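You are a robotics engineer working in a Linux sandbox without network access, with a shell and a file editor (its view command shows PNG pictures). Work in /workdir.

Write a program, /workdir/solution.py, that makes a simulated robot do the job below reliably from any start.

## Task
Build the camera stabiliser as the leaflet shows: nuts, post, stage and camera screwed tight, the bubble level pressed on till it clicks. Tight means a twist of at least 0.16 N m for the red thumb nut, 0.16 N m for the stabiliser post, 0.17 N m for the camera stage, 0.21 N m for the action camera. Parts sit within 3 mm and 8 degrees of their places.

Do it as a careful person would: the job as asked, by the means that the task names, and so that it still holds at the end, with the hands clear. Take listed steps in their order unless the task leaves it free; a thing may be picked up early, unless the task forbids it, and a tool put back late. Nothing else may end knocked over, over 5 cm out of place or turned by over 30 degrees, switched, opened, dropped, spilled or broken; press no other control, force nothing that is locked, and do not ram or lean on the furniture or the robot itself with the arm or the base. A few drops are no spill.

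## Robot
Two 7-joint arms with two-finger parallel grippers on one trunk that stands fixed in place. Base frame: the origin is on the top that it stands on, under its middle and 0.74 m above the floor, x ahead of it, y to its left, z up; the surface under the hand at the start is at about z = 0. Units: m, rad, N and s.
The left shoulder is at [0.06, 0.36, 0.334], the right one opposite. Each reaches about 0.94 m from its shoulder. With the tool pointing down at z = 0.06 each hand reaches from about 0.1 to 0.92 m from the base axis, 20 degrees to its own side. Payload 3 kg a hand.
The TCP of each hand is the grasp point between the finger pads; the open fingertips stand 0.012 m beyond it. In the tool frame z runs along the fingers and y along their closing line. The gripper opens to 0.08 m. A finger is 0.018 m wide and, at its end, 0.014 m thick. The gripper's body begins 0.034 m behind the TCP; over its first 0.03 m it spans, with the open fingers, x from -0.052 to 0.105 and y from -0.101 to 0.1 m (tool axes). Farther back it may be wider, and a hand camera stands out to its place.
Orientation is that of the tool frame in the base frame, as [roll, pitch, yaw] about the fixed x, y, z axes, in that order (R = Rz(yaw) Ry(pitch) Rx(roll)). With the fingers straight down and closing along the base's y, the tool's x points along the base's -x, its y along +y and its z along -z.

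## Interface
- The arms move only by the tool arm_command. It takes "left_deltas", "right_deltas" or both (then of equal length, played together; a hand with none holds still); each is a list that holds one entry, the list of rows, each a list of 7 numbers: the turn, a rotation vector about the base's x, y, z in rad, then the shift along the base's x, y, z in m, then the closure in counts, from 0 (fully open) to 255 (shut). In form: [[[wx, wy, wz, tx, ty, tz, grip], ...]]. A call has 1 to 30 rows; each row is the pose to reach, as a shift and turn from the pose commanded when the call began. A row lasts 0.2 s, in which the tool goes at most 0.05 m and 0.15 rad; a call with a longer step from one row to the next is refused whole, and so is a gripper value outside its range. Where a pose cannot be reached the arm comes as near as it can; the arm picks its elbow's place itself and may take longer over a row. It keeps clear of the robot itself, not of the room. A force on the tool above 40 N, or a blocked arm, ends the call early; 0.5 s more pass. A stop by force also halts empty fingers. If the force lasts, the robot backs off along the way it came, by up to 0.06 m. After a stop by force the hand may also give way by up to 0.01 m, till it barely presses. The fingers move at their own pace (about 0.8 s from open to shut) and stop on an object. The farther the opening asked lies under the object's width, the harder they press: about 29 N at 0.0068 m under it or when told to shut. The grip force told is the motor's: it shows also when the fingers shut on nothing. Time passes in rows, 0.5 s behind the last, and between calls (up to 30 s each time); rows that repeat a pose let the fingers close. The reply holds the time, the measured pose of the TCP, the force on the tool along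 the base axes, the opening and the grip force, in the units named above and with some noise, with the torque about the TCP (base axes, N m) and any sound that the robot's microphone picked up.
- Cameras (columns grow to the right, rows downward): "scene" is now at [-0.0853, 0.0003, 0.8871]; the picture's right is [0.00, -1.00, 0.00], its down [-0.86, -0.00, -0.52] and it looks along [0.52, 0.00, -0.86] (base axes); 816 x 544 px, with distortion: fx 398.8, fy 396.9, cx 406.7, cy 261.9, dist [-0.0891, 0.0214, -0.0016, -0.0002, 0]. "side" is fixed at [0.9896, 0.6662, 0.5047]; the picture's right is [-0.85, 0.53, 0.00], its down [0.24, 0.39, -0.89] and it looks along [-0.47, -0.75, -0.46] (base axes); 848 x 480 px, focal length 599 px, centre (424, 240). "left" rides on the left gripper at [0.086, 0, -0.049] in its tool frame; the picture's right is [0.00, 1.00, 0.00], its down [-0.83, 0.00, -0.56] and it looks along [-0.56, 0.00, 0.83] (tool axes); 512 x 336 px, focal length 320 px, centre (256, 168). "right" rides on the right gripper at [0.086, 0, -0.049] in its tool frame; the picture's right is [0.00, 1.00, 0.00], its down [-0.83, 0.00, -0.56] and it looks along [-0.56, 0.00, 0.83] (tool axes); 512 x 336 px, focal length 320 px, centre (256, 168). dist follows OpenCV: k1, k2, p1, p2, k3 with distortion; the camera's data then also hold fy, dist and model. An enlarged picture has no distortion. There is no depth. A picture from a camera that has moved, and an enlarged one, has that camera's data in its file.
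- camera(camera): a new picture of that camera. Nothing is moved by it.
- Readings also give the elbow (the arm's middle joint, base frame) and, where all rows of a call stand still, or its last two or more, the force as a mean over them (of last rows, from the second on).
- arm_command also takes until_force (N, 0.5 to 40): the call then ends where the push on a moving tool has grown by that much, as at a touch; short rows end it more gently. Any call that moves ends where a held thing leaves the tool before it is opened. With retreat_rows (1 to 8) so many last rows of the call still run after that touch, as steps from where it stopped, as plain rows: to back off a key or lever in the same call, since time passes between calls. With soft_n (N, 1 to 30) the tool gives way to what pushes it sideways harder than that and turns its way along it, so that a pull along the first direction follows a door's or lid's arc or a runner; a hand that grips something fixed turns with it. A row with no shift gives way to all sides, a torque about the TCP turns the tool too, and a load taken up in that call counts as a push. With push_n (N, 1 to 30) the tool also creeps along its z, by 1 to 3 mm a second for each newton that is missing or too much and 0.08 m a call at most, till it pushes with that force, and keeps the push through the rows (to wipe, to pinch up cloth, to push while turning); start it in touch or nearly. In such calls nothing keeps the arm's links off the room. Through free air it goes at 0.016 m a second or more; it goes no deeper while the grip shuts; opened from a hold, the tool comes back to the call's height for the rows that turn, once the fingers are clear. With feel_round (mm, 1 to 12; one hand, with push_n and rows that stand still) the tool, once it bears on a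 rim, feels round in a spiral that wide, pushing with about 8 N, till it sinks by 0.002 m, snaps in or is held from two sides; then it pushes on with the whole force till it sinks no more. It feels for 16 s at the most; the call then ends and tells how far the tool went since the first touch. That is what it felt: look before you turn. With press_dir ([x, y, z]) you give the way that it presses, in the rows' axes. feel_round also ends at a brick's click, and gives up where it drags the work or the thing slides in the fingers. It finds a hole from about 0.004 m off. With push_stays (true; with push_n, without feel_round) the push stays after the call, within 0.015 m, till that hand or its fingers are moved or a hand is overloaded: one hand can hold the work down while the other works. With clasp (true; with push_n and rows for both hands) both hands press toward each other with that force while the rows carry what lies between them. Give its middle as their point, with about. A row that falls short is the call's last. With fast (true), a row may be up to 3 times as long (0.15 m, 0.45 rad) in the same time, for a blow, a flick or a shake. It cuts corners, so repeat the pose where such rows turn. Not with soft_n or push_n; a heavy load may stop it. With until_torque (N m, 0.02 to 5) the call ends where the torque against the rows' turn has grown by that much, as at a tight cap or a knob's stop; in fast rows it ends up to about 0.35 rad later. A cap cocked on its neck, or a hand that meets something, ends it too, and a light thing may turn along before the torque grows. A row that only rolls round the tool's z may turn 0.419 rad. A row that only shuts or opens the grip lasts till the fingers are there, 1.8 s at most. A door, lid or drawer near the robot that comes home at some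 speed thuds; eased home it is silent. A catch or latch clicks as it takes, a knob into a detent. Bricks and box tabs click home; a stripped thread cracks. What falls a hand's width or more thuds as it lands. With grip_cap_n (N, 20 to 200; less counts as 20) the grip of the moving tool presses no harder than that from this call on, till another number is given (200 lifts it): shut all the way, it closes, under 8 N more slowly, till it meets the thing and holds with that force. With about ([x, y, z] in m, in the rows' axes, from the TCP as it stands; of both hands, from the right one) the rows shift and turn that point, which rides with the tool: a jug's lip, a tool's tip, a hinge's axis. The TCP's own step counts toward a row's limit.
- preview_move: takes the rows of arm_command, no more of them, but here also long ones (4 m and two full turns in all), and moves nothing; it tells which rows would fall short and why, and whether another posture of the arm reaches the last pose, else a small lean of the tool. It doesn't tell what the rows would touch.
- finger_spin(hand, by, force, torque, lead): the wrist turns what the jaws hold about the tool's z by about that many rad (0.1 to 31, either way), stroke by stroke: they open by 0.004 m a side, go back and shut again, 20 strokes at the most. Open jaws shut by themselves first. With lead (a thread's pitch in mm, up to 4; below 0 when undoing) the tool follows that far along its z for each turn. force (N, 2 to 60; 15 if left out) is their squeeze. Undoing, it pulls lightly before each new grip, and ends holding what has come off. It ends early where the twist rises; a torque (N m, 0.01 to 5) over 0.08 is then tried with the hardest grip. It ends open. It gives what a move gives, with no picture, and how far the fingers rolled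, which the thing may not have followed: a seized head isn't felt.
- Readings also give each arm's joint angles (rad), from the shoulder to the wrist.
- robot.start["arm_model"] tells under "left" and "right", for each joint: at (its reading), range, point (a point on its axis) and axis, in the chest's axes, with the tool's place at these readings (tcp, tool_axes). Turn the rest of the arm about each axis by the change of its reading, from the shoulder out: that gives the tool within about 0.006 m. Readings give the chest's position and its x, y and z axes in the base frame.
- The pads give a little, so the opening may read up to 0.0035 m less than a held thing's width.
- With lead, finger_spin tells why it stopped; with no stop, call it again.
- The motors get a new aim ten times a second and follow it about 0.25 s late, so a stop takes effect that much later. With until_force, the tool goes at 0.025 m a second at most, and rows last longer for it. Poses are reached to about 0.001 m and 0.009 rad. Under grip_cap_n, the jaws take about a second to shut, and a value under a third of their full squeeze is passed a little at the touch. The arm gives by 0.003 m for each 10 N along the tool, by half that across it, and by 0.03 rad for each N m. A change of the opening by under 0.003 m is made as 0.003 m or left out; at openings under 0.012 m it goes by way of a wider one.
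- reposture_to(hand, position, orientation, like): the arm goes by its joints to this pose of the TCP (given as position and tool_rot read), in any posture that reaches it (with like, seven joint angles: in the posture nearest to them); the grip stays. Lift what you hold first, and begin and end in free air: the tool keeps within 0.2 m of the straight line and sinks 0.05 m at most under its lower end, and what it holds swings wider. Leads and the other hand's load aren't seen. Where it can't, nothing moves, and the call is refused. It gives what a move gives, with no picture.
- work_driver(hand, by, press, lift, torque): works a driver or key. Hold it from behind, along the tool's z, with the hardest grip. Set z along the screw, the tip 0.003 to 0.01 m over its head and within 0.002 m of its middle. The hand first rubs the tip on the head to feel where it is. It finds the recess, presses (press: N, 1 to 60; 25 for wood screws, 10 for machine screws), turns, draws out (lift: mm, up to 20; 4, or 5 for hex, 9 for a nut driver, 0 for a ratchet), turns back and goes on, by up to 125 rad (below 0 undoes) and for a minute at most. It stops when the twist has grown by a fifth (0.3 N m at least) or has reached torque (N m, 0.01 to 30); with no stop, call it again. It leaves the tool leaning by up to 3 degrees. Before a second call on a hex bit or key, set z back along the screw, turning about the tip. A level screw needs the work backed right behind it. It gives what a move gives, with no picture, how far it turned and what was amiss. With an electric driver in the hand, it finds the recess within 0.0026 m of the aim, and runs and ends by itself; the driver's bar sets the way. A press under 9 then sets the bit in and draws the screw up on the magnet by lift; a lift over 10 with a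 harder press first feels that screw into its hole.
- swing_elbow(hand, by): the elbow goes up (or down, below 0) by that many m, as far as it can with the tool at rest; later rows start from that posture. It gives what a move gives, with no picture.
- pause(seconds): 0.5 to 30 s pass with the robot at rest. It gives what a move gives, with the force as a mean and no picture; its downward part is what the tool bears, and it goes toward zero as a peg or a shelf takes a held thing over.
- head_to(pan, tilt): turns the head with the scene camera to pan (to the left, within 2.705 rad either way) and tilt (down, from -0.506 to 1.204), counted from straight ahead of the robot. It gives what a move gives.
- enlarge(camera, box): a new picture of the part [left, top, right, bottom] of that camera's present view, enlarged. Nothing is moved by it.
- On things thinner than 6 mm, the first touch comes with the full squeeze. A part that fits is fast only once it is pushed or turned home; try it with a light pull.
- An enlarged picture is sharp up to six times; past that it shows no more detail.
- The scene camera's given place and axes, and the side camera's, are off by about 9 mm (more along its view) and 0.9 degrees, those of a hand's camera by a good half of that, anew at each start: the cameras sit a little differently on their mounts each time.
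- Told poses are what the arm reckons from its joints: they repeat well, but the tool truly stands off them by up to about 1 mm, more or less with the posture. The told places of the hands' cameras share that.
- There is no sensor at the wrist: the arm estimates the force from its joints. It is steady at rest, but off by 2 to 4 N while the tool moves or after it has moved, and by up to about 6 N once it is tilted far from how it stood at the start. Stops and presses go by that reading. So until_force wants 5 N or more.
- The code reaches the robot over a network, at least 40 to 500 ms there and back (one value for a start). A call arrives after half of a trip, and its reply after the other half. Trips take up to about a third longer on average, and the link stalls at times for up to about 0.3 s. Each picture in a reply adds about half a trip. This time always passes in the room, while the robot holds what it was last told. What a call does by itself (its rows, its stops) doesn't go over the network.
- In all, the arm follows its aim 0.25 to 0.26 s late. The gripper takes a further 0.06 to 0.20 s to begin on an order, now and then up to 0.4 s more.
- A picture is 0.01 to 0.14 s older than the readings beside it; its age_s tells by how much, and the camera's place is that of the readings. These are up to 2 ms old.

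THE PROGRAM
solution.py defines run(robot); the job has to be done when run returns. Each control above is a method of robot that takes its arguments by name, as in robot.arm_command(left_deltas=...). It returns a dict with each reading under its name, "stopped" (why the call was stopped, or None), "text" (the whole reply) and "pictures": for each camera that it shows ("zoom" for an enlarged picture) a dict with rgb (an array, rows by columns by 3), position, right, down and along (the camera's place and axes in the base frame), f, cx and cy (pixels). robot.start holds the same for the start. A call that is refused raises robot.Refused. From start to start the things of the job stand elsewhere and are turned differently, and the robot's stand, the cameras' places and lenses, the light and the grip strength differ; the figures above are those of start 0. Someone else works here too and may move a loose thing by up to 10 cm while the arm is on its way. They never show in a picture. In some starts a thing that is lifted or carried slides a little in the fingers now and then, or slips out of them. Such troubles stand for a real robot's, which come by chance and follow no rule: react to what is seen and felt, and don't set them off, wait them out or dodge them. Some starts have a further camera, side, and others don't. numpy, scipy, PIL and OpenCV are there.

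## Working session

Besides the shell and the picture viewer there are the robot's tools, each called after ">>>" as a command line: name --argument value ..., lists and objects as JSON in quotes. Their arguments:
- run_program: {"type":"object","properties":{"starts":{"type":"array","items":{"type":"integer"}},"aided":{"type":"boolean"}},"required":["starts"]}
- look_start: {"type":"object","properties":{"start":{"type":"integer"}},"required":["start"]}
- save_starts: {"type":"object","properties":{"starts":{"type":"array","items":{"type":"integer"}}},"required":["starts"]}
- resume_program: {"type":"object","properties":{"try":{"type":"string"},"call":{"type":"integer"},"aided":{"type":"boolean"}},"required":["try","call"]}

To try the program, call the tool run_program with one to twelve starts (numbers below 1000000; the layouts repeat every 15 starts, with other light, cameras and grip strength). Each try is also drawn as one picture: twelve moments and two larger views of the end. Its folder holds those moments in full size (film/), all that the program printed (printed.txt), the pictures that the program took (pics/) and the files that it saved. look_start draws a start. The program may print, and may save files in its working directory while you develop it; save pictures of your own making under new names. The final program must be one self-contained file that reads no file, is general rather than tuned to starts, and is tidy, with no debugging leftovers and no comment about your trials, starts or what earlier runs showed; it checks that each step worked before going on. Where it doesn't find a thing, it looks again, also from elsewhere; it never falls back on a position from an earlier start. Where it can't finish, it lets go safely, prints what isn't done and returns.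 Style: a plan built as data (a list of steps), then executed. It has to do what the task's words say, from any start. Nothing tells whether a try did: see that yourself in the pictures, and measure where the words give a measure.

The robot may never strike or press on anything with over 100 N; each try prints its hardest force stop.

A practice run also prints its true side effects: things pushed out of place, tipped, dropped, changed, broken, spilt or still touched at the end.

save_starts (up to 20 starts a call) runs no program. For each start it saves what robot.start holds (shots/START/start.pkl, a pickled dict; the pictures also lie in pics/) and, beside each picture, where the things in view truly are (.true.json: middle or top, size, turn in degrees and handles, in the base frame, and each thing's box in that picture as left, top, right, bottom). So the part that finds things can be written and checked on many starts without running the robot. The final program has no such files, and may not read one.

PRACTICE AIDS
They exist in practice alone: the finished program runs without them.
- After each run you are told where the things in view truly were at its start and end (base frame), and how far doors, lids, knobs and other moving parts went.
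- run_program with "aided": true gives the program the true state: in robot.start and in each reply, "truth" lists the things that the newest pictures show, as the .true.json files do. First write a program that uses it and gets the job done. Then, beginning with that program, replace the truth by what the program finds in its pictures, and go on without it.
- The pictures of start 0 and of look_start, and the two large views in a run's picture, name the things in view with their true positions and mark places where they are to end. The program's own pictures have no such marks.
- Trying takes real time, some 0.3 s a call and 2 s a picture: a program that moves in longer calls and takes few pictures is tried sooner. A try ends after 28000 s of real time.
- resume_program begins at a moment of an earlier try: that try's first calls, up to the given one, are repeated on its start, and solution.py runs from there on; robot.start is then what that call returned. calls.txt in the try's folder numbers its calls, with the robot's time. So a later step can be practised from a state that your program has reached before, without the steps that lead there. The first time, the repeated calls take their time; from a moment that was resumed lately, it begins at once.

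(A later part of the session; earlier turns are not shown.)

```bash
cd /workdir; sed -n 1,420p src/f_job.py
```

```text
# ---------------------------------------------------------------------------- the job

THREAD_PITCH = 1.25 * MM
HOVER = 0.045
TOUCH, PRESS = 8, 30          # N
BEARS = 0.09                  # N m that no freely running thread takes
NUDGE = 0.05                  # rad


def around(point, radius):
    return point + radius * np.vstack([np.eye(3), -np.eye(3)])


class Eyes:
    """Finds things and keeps the model of the bench up to date."""

    def __init__(self, robot, bench, arms):
        self.robot, self.bench, self.arms = robot, bench, arms
        self.head, self.head_pose = Camera(robot, "scene", bench), None
        self.dismissed = []

    def from_head(self, centre, width):
        return self.head.snap(self.head_pose, centre + np.outer((-0.5, 0.5), Y * width))

    def halves(self):
        return [self.from_head(self.bench.mat.pose.p * (0.93, 1, 0) + Y * y, 0.74) for y in (-0.21, 0.21)]

    def first_survey(self):
        """Finds the mat, the foot and the leaflet, and tunes the head camera on the mat's edges."""
        bench = self.bench
        for arm in self.arms:
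            arm.park()
        self.robot.head_to(pan=0, tilt=1.0)
        self.head_pose = camera_pose(self.robot.camera(camera="scene")["pictures"]["scene"])
        wide = self.from_head(X * 0.42, 1.3)
        wide.mat_colour = self.head.mat_colour = wide.colour_at(grid((0.4, 0.6, 0.02), (-0.2, 0.2, 0.02), 0))
        ahead = grid((0.3, 0.7, 0.01), (-0.55, 0.55, 0.01), 0)
        bench.mat = bench.candidates(wide, MAT, wide.middle_of("mat", ahead), [])[0]
        halves = self.halves()
        sheet = Thing(Kind("sheet", MAT.solids[:1]), bench.mat.pose)
        self.head.mount = fit([sheet], [v.only("mat") for v in halves], (40, 25, 15, 8, 4, 3),
                              (30, 30, 0, 0, 0, 5), mount=True)
        bench.mat.pose = sheet.pose
        for view in (wide, *halves):
            view.pose = view.told @ self.head.mount
        between_arms = grid((0.1, 0.3, 0.005), (-0.27, 0.27, 0.005), 0.14)
        bench.fixtures = bench.candidates(wide, LEAFLET, wide.middle_of("paper", between_arms), [])[:1]
        self.find_foot(wide, halves)
        for thing in bench.recognise(halves, {PEG: 1, **{k: k.count for k in PARTS}}, bench.in_area, bench.things):
            (bench.fixtures if thing.kind is PEG else bench.loose).append(thing)

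    def find_foot(self, wide, halves):
        bench = self.bench
        found = bench.recognise([wide], {FOOT: 1}, bench.in_area, [bench.mat, *bench.fixtures])
        if not found:
            raise Failed("the foot is not to be seen")
        fit(found, halves, (3, 2, 2), (10, 10, 0, 0, 0, 2))
        pose = upright(found[0].pose.p, np.pi / 2 + wrapped(found[0].pose.yaw - np.pi / 2, np.pi))
        bench.built = bench.built or [Thing(FOOT, pose)]
        bench.move_work(pose)

    def lacking(self):
        there = [t.kind for t in (*self.bench.built, *self.bench.loose)]
        return {kind: kind.count - there.count(kind) for kind in PARTS if kind.count > there.count(kind)}

    def unsearched(self, points):
        return self.bench.in_area(points) & np.all([norm((points - p)[..., :2]) > 0.015 for p in self.dismissed], 0)

    def forget(self, thing):
        """Strikes a part off the list; if it was doubtful, its place is passed over from now on."""
        self.bench.loose.remove(thing)
        if thing.score < CLEAR:
            self.dismissed.append(thing.centre)

    def survey(self):
        """Looks the whole bench over again with the head camera."""
        bench = self.bench
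        for arm in self.arms:
            arm.park()
        halves = self.halves()
        if self.seek_work(halves, (0,))[0] < CLEAR:
            self.find_foot(self.from_head(bench.mat.pose.p, 1.1), halves)
        bench.loose = [t for t in bench.loose if likeness([t], halves, bench.apart_from(t)) > CLEAR]
        bench.loose += bench.recognise(halves, self.lacking(), self.unsearched, bench.things)

    def search(self, kind):
        """Sweeps the bench with the hand cameras till a part of this kind turns up."""
        bench = self.bench
        for y, x in product(np.linspace(-0.42, 0.42, 7), (-0.13, 0.11)):
            place = bench.mat.pose((y, x, MAT_HEIGHT))
            arm = self.take(self.nearest_arms(place)[0])
            try:
                view = self.look(arm, around(place, 0.16), 0.32)
            except OutOfReach:
                continue
            found = bench.recognise([view], self.lacking(), self.unsearched, bench.things)
            bench.loose += [thing for thing in found if thing.score > (PLAUSIBLE + CLEAR) / 2]
            if any(t.kind is kind for t in bench.loose):
                return

    def nearest_arms(self, point):
        return sorted(self.arms, key=lambda arm: norm(arm.shoulder - point))

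    def take(self, arm):
        """Clears the field for one arm."""
        arm.other.park()
        return arm

    def look(self, arm, points, distance, thing=None, unlike=None, lean=0, margin=WIDE):
        """Brings the hand camera to where it sees the points, or a thing among them, and takes a view."""
        centre = (points.min(0) + points.max(0)) / 2
        sights = thing.hull[::7] if thing else centre + (points - centre) * 0.1 + Z * 0.02
        others = self.bench.apart_from(thing, self.bench.mat)
        options = []
        for yaw, farther, tip in product(np.arange(0, 360, 30) * DEG, (0, 0.05, 0.11, 0.18), {lean, 20, -15}):
            R = turn(Z * yaw) @ turn(-Y * tip * DEG) @ DOWN
            pose = Pose(centre - R @ arm.lens(Z * (distance + farther)), R)
            if Course(arm).is_clear([pose], margin):
                cost = 6 * farther + 0.02 * abs(tip - lean) + 0.1 * abs(lean_and_roll(arm.pose, pose)[1])
                cost += 0.15 * abs(wrapped(yaw)) + 4 * hidden(sights, pose(arm.lens.p), others).mean()
                ray = np.insert(np.linspace(centre, pose(arm.lens.p), 8), 3, 0.01, axis=1)
                cost += 60 * self.bench.intrusion(np.vstack([hand_at(pose.shifted(-Z * 0.02), FULL_GAP), ray]))
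                if unlike:
                    cost += 2 * max(0.0, 0.8 - angle_between(unlike.pose.axis, R @ arm.lens.axis))
                options.append((cost, pose))
        for _, pose in sorted(options, key=lambda o: o[0]):
            course = Course(arm, FULL_GAP).travel(pose, margin)
            if course:
                arm.run(course)
                return arm.snap(points)
        raise OutOfReach("found no place to look from")

    def calibrate(self, arm):
        """Finds how a hand camera sits on its mount, from views all round the foot."""
        bench, views = self.bench, []
        first = not any(a.calibrated for a in self.arms)
        seen_from_head, others = bench.foot.pose, bench.apart_from(bench.mat, bench.foot)
        view = self.look(arm, around(bench.foot.centre, 0.16), 0.27, bench.foot, margin=0.035)
        foot = bench.candidates(view, FOOT, view.project(bench.foot.centre), others)[0]
        if foot.score < PLAUSIBLE:
            raise Failed("the foot is not where it was")
        views.append(view)
        outward = np.sign(arm.shoulder[1])
        for yaw, tip, distance, along in ((55, 0, 0.2, 0.06), (30, 25, 0.22, -0.07), (0, 0, 0.14, -0.07),
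                                          (-10, -12, 0.15, 0.07), (-50, 20, 0.2, 0.07), (-90, 0, 0.24, 0),
                                          (-130, 10, 0.18, -0.06), (-175, 0, 0.16, 0.03)):
            for farther in (0, 0.04, 0.08, 0.13):
                R = turn(Z * yaw * DEG * outward) @ turn(-Y * tip * DEG) @ DOWN
                pose = Pose(foot.centre + Y * along - R @ arm.lens(Z * (distance + farther)), R)
                course = Course(arm, FULL_GAP).travel(pose, 0.035)
                if course and course.is_clear([pose], 0.03):
                    arm.run(course)
                    views.append(arm.snap(np.vstack([foot.hull, around(foot.centre, 0.12)])))
                    fit([foot], views[-1:], (12, 8, 4), (10, 10, 0, 0, 0, 3), others)
                    arm.camera.mount = fit([foot], views, (10, 6, 3, 2), (10, 10, 0.3, 0, 0, 2), others, mount=True)
                    break
        arm.camera.mount = fit([foot], views, (2, 1.5, 1, 1), (3, 3, 0.3, 0, 0, 1), others, mount=True)
        if len(views) < 5 or min(likeness([foot], [v], others) for v in views) < PLAUSIBLE:
            arm.camera.mount = Pose()
            raise Failed("the views of the foot do not agree")
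        arm.calibrated = True
        yaw = seen_from_head.yaw + wrapped(foot.pose.yaw - seen_from_head.yaw, np.pi)
        motion = upright(np.r_[foot.pose.p[:2], MAT_HEIGHT], yaw) @ seen_from_head.inverse()
        head_was_off = first and norm(foot.pose.p - seen_from_head.p) < 0.03
        for thing in bench.things if head_was_off else bench.built:
            thing.pose = motion @ thing.pose
        if head_was_off:
            self.head.mount = self.head_pose.inverse() @ motion @ self.head_pose @ self.head.mount

    def examine(self, arm, thing):
        """Measures a loose part from two sides, and brings its neighbours up to date."""
        bench, kind, place = self.bench, thing.kind, thing.centre
        first = self.look(arm, around(place, 0.12), 0.17 + 1.5 * kind.radius, thing)

        def near(points):
            return norm((points - place)[..., :2]) < 0.115

        stale = [t for t in bench.loose if t is thing or norm((t.centre - place)[:2]) < 0.09 and t.kind is not POST
                 and first.in_sight(t.hull[::7], bench.apart_from(t, bench.mat)).mean() > 0.7]
        found = bench.recognise([first], Counter(t.kind for t in stale), near, bench.apart_from(*stale), stale)
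        for old, new in sorted(product(stale, found), key=lambda pair: norm(pair[0].centre - pair[1].centre)):
            if old.kind is new.kind and old in stale and new in found:
                old.pose, old.score = new.pose, new.score
                stale.remove(old)
                found.remove(new)
        if thing in stale:
            self.forget(thing)
            raise Failed(f"the {kind.name} is not where it was seen")
        views = [first, self.look(arm, around(thing.centre, kind.radius + 0.025), 0.13 + 1.5 * kind.radius, thing, first)]
        others = bench.apart_from(thing)
        anchor = thing.pose(kind.solids[0].pose.p)
        guesses = [bench.candidates(view, kind, view.project(anchor), others) for view in views]
        crossing = nearest_to_rays([v.eye for v in views], [g[0].centre for g in guesses])
        guesses = [g.moved(Pose(crossing - g.centre)) for g in (*guesses[0][:3], *guesses[1][:3])] + [copy(thing)]
        guesses += [Thing(kind, thing.pose.turned(axis * np.pi, anchor)) for axis in thing.pose.R.T]
        for guess in guesses:
            fit([guess], views, (5, 3, 2, 1.5, 1), (4, 4, 4, 8, 8, 8), others)
            guess.score = likeness([guess], views, others)
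        best = max(guesses, key=lambda g: g.score)
        if min(likeness([best], [view], others) for view in views) < PLAUSIBLE:
            self.forget(thing)
            raise Failed(f"the two views of the {kind.name} do not agree")
        if kind.reversible and best.pose.axis[2] < 0:
            best.pose = best.pose.turned(best.pose.R[:, 0] * np.pi, best.centre)
        if best.pose.tilt < 3 * DEG:
            best.pose = best.pose.turned(swing(best.pose.axis, Z), best.centre)
        height = bench.height_over_ground(kind, best.pose)
        thing.pose, thing.score = best.pose.shifted(-Z * height * (abs(height) < 2.5 * MM)), best.score

    def seek_work(self, views, yaws, also_hiding=()):
        """The likeness and the foot's pose of the work's best fit, begun from these turns. The handle swings freely."""
        bench, found = self.bench, []
        rigid = [t for t in bench.built if t.kind is not HANDLE]
        others = [*bench.apart_from(bench.mat, *rigid), *also_hiding]
        for yaw in yaws:
            work = [t.moved(Pose().turned(Z * yaw * DEG, bench.foot.pose.p)) for t in rigid]
            fit(work, views, (8, 5, 3, 2, 1) if found else (4, 3, 2, 1), (4, 4, 0, 0, 0, 2), others)
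            found.append((likeness(work, views, others, enough=60) * (0.85 if found else 1), work[0].pose))
            if found[-1][0] > CLEAR:
                break
        return max(found, key=lambda f: f[0])

    def follow_work(self, view, also_hiding=()):
        """Follows the work, which stands loose on the mat and may be dragged round."""
        score, pose = self.seek_work([view], (0, 0, -4, 4, -8, 8, -14, 14), also_hiding)
        if score < PLAUSIBLE:
            raise Failed("the work is not where it was")
        self.bench.move_work(pose)

    def relate(self, part, pivot):
        """Finds with the head camera how a held part hangs over the work, turned about the upright through a pivot."""
        bench = self.bench
        view = self.from_head((part.centre + bench.foot.centre) / 2, 0.36)
        score, seen = self.seek_work([view], (0, 0), [part])
        if score < PLAUSIBLE or norm(seen.p - bench.foot.pose.p) > 6 * MM:
            raise Failed("the work is not where it was")
        view.pose = view.pose.shifted(bench.foot.pose.p - seen.p)
        part = copy(part)
        fit([part], [view], (4, 3, 2, 1.5), (0.3, 0.7, 0.3, 0, 0, 2), bench.things, about=pivot)
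        return part


def nearest_to_rays(eyes, points):
    across = [np.eye(3) - np.outer(d, d) for d in unit(np.array(points) - eyes)]
    return np.linalg.solve(sum(across) + 1e-3 * np.eye(3), sum(A @ p for A, p in zip(across, points)) + 1e-3 * points[0])


class Job:
    def __init__(self, robot, plan):
        self.robot, self.bench, self.to_do = robot, Bench(), list(plan)
        self.arms = [Arm(robot, side, self.bench) for side in ("right", "left")]
        self.arms[1].other, self.arms[0].other = self.arms
        self.eyes = Eyes(robot, self.bench, self.arms)
        self.missed = []     # the poses of grasps that did not work
        self.pending = None  # the part that is on its pin but not yet known to be home

    # ---- places

    def seat(self, step):
        return self.bench.foot.pose @ Pose(np.array(step.seat) * MM)

    def pin(self, step):
        """The built part that carries a step's pin, and the pin's tip in that part's frame."""
        seat, tips = self.seat(step), []
        for thing in self.bench.built:
            on_axis = norm(seat.local(thing.hull)[:, :2]) < 2 * MM
            if on_axis.any():
                tips.append((np.r_[seat.p[:2], thing.hull[on_axis, 2].max()], thing))
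        tip, thing = max(tips, key=lambda t: t[0][2])
        return thing, thing.pose.local(tip)

    @contextmanager
    def foreseen(self, thing):
        """The bench as it will be when a loose part has its turn."""
        bench = self.bench
        now = bench.built, bench.loose
        earlier = [step for step in takewhile(lambda step: step.kind is not thing.kind, self.to_do) if step.seat]
        bench.built = [*bench.built, *(Thing(step.kind, self.seat(step)) for step in earlier)]
        bench.loose = [thing, *(t for t in bench.loose if t is not thing and all(s.kind is not t.kind for s in earlier))]
        try:
            yield
        finally:
            bench.built, bench.loose = now

    # ---- taking and laying down

    def effort(self, arm, grasp):
        """What speaks against a grasp: its own cost, the wrist's way there, and earlier misses like it."""
        pose = grasp.pose
        misses = sum(norm(p.p - pose.p) < 0.02 and angle_between(p.axis, pose.axis) < 15 * DEG
                     and abs(p.R[:, 1] @ pose.R[:, 1]) > 0.9 for p in self.missed)
        return grasp.cost + 0.08 * abs(lean_and_roll(arm.pose, pose)[1]) + 2 * misses

    def way_to_grasp(self, arm, thing, grasp):
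        """The course to just before a grasp, and the one that goes on till the part is lifted."""
        before = Course(arm, grasp.gap).but(load=None).travel(grasp.before)
        lifted = before.straight(grasp.pose, close_to=[thing])
        return before, lifted.straight(grasp.pose.shifted(Z * BACK_OFF), HAIR, [thing]).but(load=grasp.load)

    def mounting_grasp(self, arm, thing, step, tries=24):
        """A grasp with which a part can be brought to its seat, and the course to it, if there is one."""
        for grasp in sorted(grasps(self.bench, thing, True), key=lambda g: self.effort(arm, g))[:tries]:
            course, lifted = self.way_to_grasp(arm, thing, grasp)
            with self.bench.without(thing):
                if lifted and self.way_to_seat(lifted, step):
                    return grasp, course
        return None

    def restaging_grasp(self, arm, thing, tries=200):
        """The grasp after which a part can be laid down best, the course to it and its cost, if there is one."""
        ranked = []
        for grasp in grasps(self.bench, thing, False):
            ways = landings(grasp.load, grasp.pose.R, grasp.gap)
            if ways:
                ranked.append((ways[0][0] + self.effort(arm, grasp), grasp))
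        for cost, grasp in sorted(ranked, key=lambda r: r[0])[:tries]:
            course, lifted = self.way_to_grasp(arm, thing, grasp)
            if lifted:
                return grasp, course, cost
        return None

    def work_left(self, arm, thing):
        """What it would cost to get a part that lies so ready for mounting: nothing if it is."""
        with self.foreseen(thing):
            if self.mounting_grasp(arm, thing, next(s for s in self.to_do if s.kind is thing.kind), 6):
                return 0
            return 1 + (self.restaging_grasp(arm, thing, 10) or [99])[-1]

    def grip(self, arm, thing, grasp, course):
        """Goes to a part, takes a last look at it and closes the fingers on it."""
        arm.run(course)
        others = self.bench.apart_from(thing)
        view, seen = arm.snap(around(thing.centre, thing.kind.radius + 0.012)), copy(thing)
        fit([seen], [view], (3, 2, 1), (1.5, 1.5, 0.2, 0, 0, 0 if thing.kind.round else 2), others)
        if view.in_sight(seen.hull, others).mean() > 0.5 and likeness([seen], [view], others) < PLAUSIBLE:
            raise Failed(f"the {thing.kind.name} has moved")
        goal = seen.pose @ thing.pose.inverse() @ grasp.pose
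        arm.go(goal.shifted(-goal.axis * (BACK_OFF - 0.01)))
        self.missed.append(goal)
        if all(arm.go(goal, step, until_force=TOUCH) and (goal.p - arm.pose.p) @ goal.axis > 2.5 * MM
               for step in (0.01, 0.003)):
            raise Failed(f"the fingers met something on their way to the {thing.kind.name}")
        arm.set_gap(0)
        if abs(arm.gap - grasp.width + 1.5 * MM) > 3.5 * MM:
            raise Failed(f"the fingers did not close well on the {thing.kind.name}")
        self.missed.pop()
        arm.load = seen.moved(arm.pose.inverse())
        arm.load.pose = arm.load.pose.shifted(Y * (grasp.load.pose.p - arm.load.pose.p))

    def lift(self, arm, thing):
        """Lifts the gripped part, after a picture of it at its known place for later ones to be compared with."""
        self.bench.loose.remove(thing)
        known, arm.illusion = arm.load, Pose()
        self.measure_load(arm, arm.snap(known.moved(arm.pose).hull))
        lean, shift = turn_vector(arm.load.pose.R @ known.pose.R.T), arm.load.centre - known.centre
        arm.illusion = Pose().turned(lean * Y, known.centre).shifted(shift * (X + Z))
        arm.load = arm.load.moved(arm.illusion.inverse())
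        if thing.kind is POST and thing.pose.tilt < DEG:
            self.bench.fixtures.append(Thing(PIN, thing.pose))
        arm.go(arm.aim.shifted(Z * 0.02), 0.007)
        if arm.go(arm.aim.shifted(Z * (BACK_OFF - 0.02)), 0.02):
            raise Failed(f"the {thing.kind.name} does not come up")

    def measure_load(self, arm, view):
        """Finds how the held part lies in the fingers now, and returns it in the base frame."""
        part = arm.load.moved(view.tool)
        fit([part], [view], (5, 3, 2, 1.5, 1), (2, 2, 2, 4, 4, 0 if part.kind.round and part.pose.tilt < 0.2 else 4))
        if view.in_sight(part.hull, []).mean() > 0.25:
            if likeness([part], [view]) < PLAUSIBLE * 0.6:
                raise Failed(f"the {part.kind.name} does not lie in the fingers as it should")
            arm.load = part.moved((view.tool @ arm.illusion).inverse())
        return arm.load.moved(view.tool)

    def let_go(self, arm):
        """Opens the fingers and backs off."""
        arm.load = None
        arm.set_gap(min(FULL_GAP, arm.gap + 0.012))
        arm.go(arm.aim.shifted(-arm.aim.axis * BACK_OFF), 0.02)

    def placings(self, arm):
        """Ways to put the held part on a free spot: the course there, the tool's pose and how it comes to lie."""
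        bench, load, gap = self.bench, arm.load, min(FULL_GAP, arm.gap + 0.012)
        spots = free_spots(bench, load.kind, arm.shoulder)
        for (_, landing), spot in product(landings(load, arm.pose.R, gap)[:10], spots):
            poses, back = [upright(spot, yaw) @ landing for yaw in np.arange(0, 360, 30) * DEG], unit(arm.shoulder - spot)
            for pose in sorted(poses, key=lambda p: abs(lean_and_roll(arm.pose, p)[1]) + 2 * p.axis @ back):
                part, hand = load.moved(pose), Course(arm, gap)
                away = line(pose, pose.shifted(-pose.axis * BACK_OFF), 0.01)
                if not (hand.is_clear([pose, *away], 0.01, [part])
                        and bench.is_clear(np.insert(part.hull + Z * 3 * MM, 3, 0, axis=1), 0.012, [part])):
                    continue
                course = hand.travel(pose.shifted(Z * 0.035))
                if course.straight(pose, close_to=[part]).straight(away[-1], close_to=[part]):
                    up = max((*load.kind.ready, *load.kind.rests), key=lambda up: part.pose.R[2] @ up)
                    part.pose = part.pose.turned(swing(part.pose.R @ up, Z), part.centre)
                    yield course, pose, part.moved(Pose(-Z * bench.height_over_ground(part.kind, part.pose)))

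    def lay_down(self, arm):
        """Puts the held part on the mat, as nearly ready for mounting as can be."""
        options = []
        for course, pose, part in islice(self.placings(arm), 16):
            options.append((self.work_left(arm, part), course, pose, part))
            if not options[-1][0]:
                break
        if not options:
            raise Failed(f"found no place to put the {arm.load.kind.name} down")
        _, course, pose, part = min(options, key=lambda option: option[0])
        arm.run(course)
        arm.go(pose, 0.01, until_force=TOUCH)
        self.bench.loose.append(part)
        self.let_go(arm)

    def restage(self, arm, thing):
        """Moves a part to where it is easier to take, and sets it upright. Tells whether it could."""
        way = self.restaging_grasp(arm, thing)
        if way:
            self.grip(arm, thing, *way[:2])
            self.lift(arm, thing)
            self.measure_load(arm, arm.snap(arm.load.moved(arm.pose).hull))
            self.lay_down(arm)
```

```bash
cd /workdir; sed -n 420,809p src/f_job.py
```

```text
            self.lay_down(arm)
        return bool(way)

    def choose(self, kind):
        """The loose part of a kind that is surest to be one, searched for if need be."""
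        for find in (self.eyes.survey, lambda: self.eyes.search(kind)):
            if not any(t.kind is kind for t in self.bench.loose):
                find()
        things = [t for t in self.bench.loose if t.kind is kind]
        if not things:
            self.eyes.dismissed = []
            raise Failed(f"no {kind.name} is to be seen")
        return min(things, key=lambda t: (t.score < CLEAR) + norm(t.centre - self.bench.foot.centre))

    def fetch(self, step):
        """Takes a part so that it can be mounted; it is restaged first where it lies badly."""
        thing = self.choose(step.kind)
        for _ in range(4):
            for arm in self.eyes.nearest_arms(thing.centre + Y * step.side * 0.15):
                try:
                    self.eyes.examine(self.eyes.take(arm), thing)
                except OutOfReach:
                    continue
                way = self.mounting_grasp(arm, thing, step)
                if way:
                    self.grip(arm, thing, *way)
                    self.lift(arm, thing)
                    return arm
                if self.restage(arm, thing):
                    thing = self.bench.loose[-1]
                    break
            else:
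                break
        self.eyes.forget(thing)
        raise Failed(f"found no way to take the {step.kind.name}")

    # ---- mounting

    def lowest(self, tool, tip):
        """A tool pose, raised so far that the palm stays over a pin's tip."""
        return raised(tool, tip[2] - PALM + 3 * MM) if norm((tool.p - tip)[:2]) < 0.02 else tool

    def way_to_seat(self, course, step):
        """The course, carried on till its load hangs over its pin."""
        seat, (carrier, tip) = self.seat(step), self.pin(step)
        tip = carrier.pose(tip)
        tools = [seat @ upright((0, 0, 0), yaw * DEG) @ course.load.pose.inverse()
                 for yaw in sorted(range(-180, 180, 15), key=abs)]
        if step.kind.round:
            tools.sort(key=lambda t: abs(lean_and_roll(course.pose, t)[1]) + abs(wrapped(t.yaw - np.pi)))
        elif tools[0].axis[2] > -0.9:
            tools.sort(key=lambda t: -t.axis @ (Y * -np.sign(course.arm.shoulder[1]) + 0.3 * X))
        for tool in tools:
            low = self.lowest(tool.shifted(Z * MM), tip)
            opened = course.but(gap=min(FULL_GAP, course.gap + 0.012 * (course.arm.load is not None)))
            away = line(low, low.shifted(-low.axis * BACK_OFF), 0.01)
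            if opened.is_clear([low, *away], CLOSE, self.bench.built):
                over = course.travel(tool.shifted(Z * (tip[2] - seat.p[2] + HOVER)))
                if over.straight(low, close_to=self.bench.built).straight(away[-1], close_to=self.bench.built):
                    return over
        return course.but(q=None)

    def free_roll(self, arm, sense):
        """How far the hand can roll where it is."""
        course = Course(arm)
        room = course.roll_room(sense)
        for angle in np.arange(0.2, room + 0.2, 0.2):
            if not course.is_clear([arm.pose.turned(Z * sense * angle).shifted(Z * 3 * MM)], CLOSE, self.bench.built):
                return angle - 0.2
        return room

    def line_up(self, arm, step):
        """Brings the held part over its pin by sight. Returns the pin's tip and the tool's pose at home."""
        for _ in range(3):
            carrier, tip = self.pin(step)
            part = arm.load.moved(arm.pose)
            view = arm.snap(np.vstack([part.hull, around(carrier.pose(tip), 0.04)]))
            part = self.measure_load(arm, view)
            if arm.pose.axis[2] < -0.7:
                self.eyes.follow_work(view, [part])
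                others, carrier = [part, *self.bench.apart_from(carrier, self.bench.mat)], copy(carrier)
                lean = 0.3 * (carrier.kind is POST)
                fit([carrier], [view], (2, 1.5, 1, 1), (1.5, 1.5, 0.1, lean, lean, 2), others, about=carrier.pose(tip))
            else:
                part = self.eyes.relate(part, arm.pose.p)
                arm.load = part.moved(arm.pose.inverse())
            tip = carrier.pose(tip)
            level = part.pose.turned(swing(part.pose.axis, Z))
            over = Pose(np.r_[tip[:2], tip[2] + HOVER], level.R) @ arm.load.pose.inverse()
            if norm((part.pose.p - tip)[:2]) < 1.5 * MM and part.pose.tilt < 2 * DEG:
                break
            arm.go(over, 0.02)
        return tip, over.shifted(Z * (self.seat(step).p[2] - tip[2] - HOVER))

    def press(self, arm):
        """Pushes down firmly and eases off again."""
        arm.go(arm.aim.shifted(-Z * 0.018), 0.001, until_force=PRESS)
        arm.go(raised(arm.aim, arm.pose.p[2]))

    def thread_on(self, arm, step):
        """Lowers the held part onto its pin, as far as it goes without turning."""
        for attempt in range(4):
            tip, home = self.line_up(arm, step)
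            length = tip[2] - self.seat(step).p[2]
            arm.settle(home.shifted(Z * (length + 3 * MM)), arm.load.pose.p)
            arm.clicked = False

            def slips_on(place):
                arm.go(Pose(np.r_[place.p[:2], self.lowest(home, tip).p[2]], place.R), 0.005, until_force=TOUCH)
                if step.push_fit:
                    self.press(arm)
                return home.p[2] + length - arm.pose.p[2] > step.entry * MM

            is_on = slips_on(home)
            if attempt and not is_on:
                arm.follow([arm.aim] * 3, push_n=TOUCH, feel_round=3 + attempt, press_dir=[0, 0, -1])
                is_on = slips_on(arm.aim)
            if is_on:
                return home.shifted((arm.pose.p - home.p) * (1, 1, 0))
            arm.go(raised(arm.aim, home.p[2] + length + HOVER), 0.01)
        raise Failed(f"the {step.kind.name} does not go onto its pin")

    def sight(self, arm, step, part):
        """Measures a part on its pin, from a second side if need be. Tells whether it is there."""
        kind, view = step.kind, None
        reach = kind.radius if kind.round else 1.5 * kind.radius
        for _ in range(2):
            points = around(part.pose(Z * kind.height / 2), reach + 0.04)
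            view = self.eyes.look(arm, points, 0.14 + 1.5 * reach, part, view)
            seen = self.find_on_pin(view, step, part)
            if seen.score > PLAUSIBLE:
                part.pose, part.score = seen.pose, seen.score
                return True
        return False

    def find_on_pin(self, view, step, part):
        bench, kind = self.bench, step.kind
        with bench.without(part):
            self.eyes.follow_work(view, [part])
            seat, (carrier, tip) = self.seat(step), self.pin(step)
            others, guesses = bench.apart_from(bench.mat), []
        hanging = Pose().turned(X * kind.droop * DEG, kind.solids[0].pose.p)
        for height, yaw in product(np.arange(0, carrier.pose(tip)[2] - seat.p[2], 3 * MM),
                                   range(0, 360, 360 if kind.round else 10)):
            pose = seat @ upright(Z * height, yaw * DEG) @ hanging
            guesses.append(Thing(kind, pose))
            slide(view, guesses[-1], others, 1.5 * MM)
            guesses[-1].pose = pose
        guesses = sorted(guesses, key=lambda g: -g.score)[:4]
        for guess in guesses:
            fit([guess], [view], (4, 3, 2, 1.5, 1), (0.2, 0.2, 3, 0, 0, 0 if kind.round else 8), others, about=seat.p)
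            guess.score = likeness([guess], [view], others)
        best = max(guesses, key=lambda g: g.score)
        return Thing(kind, best.pose @ hanging.inverse(), best.score)

    def take_hold(self, arm, part):
        """Grips a part that sits on its pin, from above."""
        options = [grasp for grasp in grasps(self.bench, part, True) if grasp.pose.axis[2] < -0.99]
        for grasp in sorted(options, key=lambda g: self.effort(arm, g) + 0.1 * abs(wrapped(g.pose.yaw - np.pi))):
            course, lifted = self.way_to_grasp(arm, part, grasp)
            if lifted:
                return self.grip(arm, part, grasp, course)
        raise Failed(f"found no way to grip the {part.kind.name} on its pin")

    def drive(self, arm, step, drive_home, home, again):
        """Drives the held part home and lets go of it. Tells whether that felt right."""
        if not self.pending:
            self.pending = arm.load.moved(arm.pose)
            self.bench.built.append(self.pending)
        try:
            with self.bench.without(self.pending):
                return drive_home(arm, step, home, again)
        finally:
            self.let_go(arm)

    def mount(self, step, drive_home, tolerance):
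        if self.pending:
            arm, felt_home = self.eyes.take(self.eyes.nearest_arms(self.pending.centre + Y * step.side)[0]), False
        else:
            arm = self.fetch(step)
            arm.run(self.way_to_seat(Course(arm), step))
            if step.turns and step.kind.round:
                arm.roll(self.free_roll(arm, 1))
            felt_home = self.drive(arm, step, drive_home, self.thread_on(arm, step), False)
        for _ in range(3):
            if not self.sight(arm, step, self.pending):
                self.bench.built.remove(self.pending)
                self.pending = None
                raise Failed(f"the {step.kind.name} is not on its pin")
            height = self.pending.pose.p[2] - self.seat(step).p[2]
            if felt_home and height < tolerance:
                self.pending.pose = upright(self.seat(step).p, self.pending.pose.yaw)
                self.pending = None
                return
            self.take_hold(arm, self.pending)
            felt_home = self.drive(arm, step, drive_home, arm.aim.shifted(-Z * height), True)
        raise Failed(f"the {step.kind.name} does not go home")

    def push_down(self, arm, step, home, again):
        if again:
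            arm.go(home, 0.003, until_force=2 * TOUCH)
        return True

    def push_to_click(self, arm, step, home, again):
        if again or not arm.clicked:
            self.press(arm)
        return arm.clicked or again

    def try_twist(self, arm, gap):
        """Turns the held part on by a hair and opens the fingers. Returns the twist that this takes off the wrist."""
        arm.roll(-NUDGE, NUDGE * 0.6)
        twist, arm.load = arm.torque[2], None
        arm.set_gap(gap)
        return abs(twist - arm.torque[2])

    def turn_tight(self, arm, step, home, again):
        """Screws the held part down in strokes, slowly near the end, till it bears its twist twice running."""
        width, axis, part = arm.gap, arm.pose(arm.load.pose.p), self.pending
        slow = 0.12 if width < 0.03 else 0.06
        turned, quick_till, twists = 0.0, 0 if again else (step.turns - 1.5) * 2 * np.pi, []
        if again:
            arm.go(home, 0.003, until_force=TOUCH)
        for _ in range(int(2 * step.turns) + 16):
            stroke, before = self.free_roll(arm, -1) - 3 * NUDGE, arm.pose
            if stroke > 0.3 and not twists:
                sink = min(stroke * THREAD_PITCH / (2 * np.pi), max(0.0, arm.aim.p[2] - home.p[2]))
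                rate = ROW_ROLL if turned + stroke < quick_till else slow
                arm.roll(-stroke, rate, sink, axis, until_torque=step.brake)
            twist = self.try_twist(arm, width + 0.012 if step.kind.round else FULL_GAP)
            twists = [*twists, twist] if twist > BEARS else []
            stroke = (0.2 + lean_and_roll(before, arm.pose)[1]) % (2 * np.pi) - 0.2
            part.pose, turned = part.pose.turned(-Z * stroke), turned + stroke
            if min([0, 0, *twists][-2:]) > step.twist or len(twists) == 5:
                return True
            if turned > (step.turns + 2.5) * 2 * np.pi:
                break
            arm.relax()
            arm.go(Pose(np.r_[axis[:2], max(arm.aim.p[2], home.p[2])], turn(swing(arm.aim.axis, -Z)) @ arm.aim.R))
            if self.free_roll(arm, -1) < (2 * NUDGE if twists else 2):
                back = self.free_roll(arm, 1)
                arm.roll(back if step.kind.round else np.pi * (back >= np.pi))
            arm.set_gap(0)
            if abs(arm.gap - width) > 3 * MM:
                raise Failed(f"the {step.kind.name} has come off its thread")
            axis = arm.aim.p
        return False

    # ---- the steps

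    def look_round(self, step):
        self.bench.clear()
        self.eyes.first_survey()

    def tune_cameras(self, step):
        for arm in self.arms[::-1]:
            if not arm.calibrated:
                self.eyes.calibrate(self.eyes.take(arm))

    def slide_on(self, step):
        self.mount(step, self.push_down, 2.2 * MM)

    def screw_on(self, step):
        self.mount(step, self.turn_tight, 1.5 * MM)

    def press_on(self, step):
        self.mount(step, self.push_to_click, 1.2 * MM)

    def stays_in_reach(self, thing):
        with self.foreseen(thing):
            roomy = [grasp for grasp in grasps(self.bench, thing, False) if grasp.margin == WIDE]
            return any(self.way_to_grasp(arm, thing, grasp)[1] for arm in self.arms for grasp in roomy[:12])

    def make_room(self, step):
        """Moves those parts away that no hand could reach beside the growing stabiliser."""
        self.finish(step)
        near = [t for t in self.bench.loose if t.kind is not POST and norm(t.centre - self.bench.foot.centre) < 0.22]
        for thing in [t for t in near if not self.stays_in_reach(t)]:
            arm = self.eyes.take(self.eyes.nearest_arms(thing.centre + Y * 0.15)[0])
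            self.eyes.examine(arm, thing)
            self.restage(arm, thing)

    def point_handle(self, step):
        """Swings the handle round on the post till it points as the leaflet shows."""
        bench, seated = self.bench, next(s for s in PLAN if s.kind is HANDLE)
        for _ in range(3):
            handle = next(t for t in bench.built if t.kind is HANDLE)
            off = wrapped(bench.foot.pose.yaw - handle.pose.yaw)
            if abs(off) < 4 * DEG:
                return
            arm = self.eyes.take(self.eyes.nearest_arms(handle.centre + Y * 0.15)[0])
            self.take_hold(arm, handle)
            with bench.without(handle):
                angle = np.sign(off) * min(abs(off), self.free_roll(arm, np.sign(off)))
            arm.roll(angle, ROW_TURN, until_torque=seated.brake)
            handle.pose = handle.pose.turned(Z * angle)
            self.let_go(arm)
            if not self.sight(arm, seated, handle):
                raise Failed("the handle is not to be seen on the post")
            handle.pose = upright(self.seat(seated).p, handle.pose.yaw)
        raise Failed("the handle does not stay as it is turned")

    def finish(self, step):
        for arm in self.arms:
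            arm.park()

    # ---- carrying out the plan

    def free_hands(self):
        """After a failure: puts down what is held, and backs off."""
        for arm in self.arms:
            arm.aim = arm.pose
            with suppress(Failed, self.robot.Refused):
                if arm.load:
                    arm.go(raised(arm.pose, max(t.top for t in self.bench.built) + arm.load.kind.height + 0.04), 0.01)
                    self.lay_down(arm)
                    continue
            with suppress(Failed, self.robot.Refused):
                if arm.load:
                    arm.go(Pose(arm.pose.p * (1, 1, 0), arm.pose.R), 0.01, until_force=TOUCH)
            with suppress(self.robot.Refused):
                if norm(arm.pose.p - arm.berth.p) > 0.01:
                    self.let_go(arm)

    def attempt(self, step):
        """Does a step, and after a failure looks round and tries again. Tells whether it is done."""
        for attempt in range(8 if step.needed else 3):
            try:
                if attempt and self.bench.built:
                    self.eyes.survey()
                step.action(self, step)
                return True
            except (Failed, self.robot.Refused) as trouble:
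                print(f"{step.name}: {trouble}")
                self.free_hands()
        return False

    def carry_out(self):
        """Works through the plan. Returns the steps that are not done."""
        left_out = []
        while self.to_do:
            step = self.to_do[0]
            if not self.attempt(step):
                if step.needed:
                    with suppress(Failed, self.robot.Refused):
                        self.finish(step)
                    break
                left_out.append(step)
            self.to_do.pop(0)
        return left_out + self.to_do


@dataclass(eq=False)
class Step:
    name: str
    action: object
    kind: Kind = None
    seat: tuple = None        # the part's place in the foot's frame, in mm
    turns: float = 0          # about how long its thread is
    twist: float = 0          # N m that make it tight
    brake: float = 0.3        # N m at which a turn is broken off
    entry: float = 3.5        # mm that it slips over its pin at the least, if it is in line
    side: int = 1             # the hand that is preferred: 1 is the left one
    push_fit: bool = False
    needed: bool = True       # whether the later steps depend on it


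STUDS = (STUD_SPACING, -STUD_SPACING)
PLAN = [
    Step("look round", Job.look_round),
    Step("tune the hand cameras", Job.tune_cameras),
    *[Step("put on a large counterweight", Job.slide_on, LARGE, (x, 0, z), entry=6, side=-1)
      for z in (12, 22) for x in STUDS],
    *[Step("put on a small counterweight", Job.slide_on, SMALL, (x, 0, 32), entry=6, side=-1) for x in STUDS],
    *[Step("screw on a thumb nut", Job.screw_on, NUT, (x, 0, 41), turns=6, twist=0.16, side=-1) for x in STUDS],
    Step("make room round the foot", Job.make_room, needed=False),
    Step("screw on the post", Job.screw_on, POST, (0, 0, 12), turns=5, twist=0.16, brake=0.22),
    Step("put on the bearing ring", Job.slide_on, RING, (0, 0, 128), entry=16),
    Step("put on the handle", Job.slide_on, HANDLE, (0, 0, 136), entry=16),
    Step("point the handle ahead", Job.point_handle, needed=False),
    Step("put on the collar", Job.slide_on, COLLAR, (0, 0, 156), entry=16),
    Step("screw on the stage", Job.screw_on, STAGE, (0, 0, 167.5), turns=3, twist=0.17),
    Step("screw on the camera", Job.screw_on, CAMERA, (0, 0, 189.5), turns=3.25, twist=0.21, entry=1.2),
    Step("press on the bubble level", Job.press_on, LEVEL, (0, 0, 233.5), push_fit=True),
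    Step("take the hands away", Job.finish),
]


def run(robot):
    not_done = Job(robot, PLAN).carry_out()
    print("Not done: " + ", ".join(step.name for step in not_done) if not_done else "The stabiliser is built.")
```

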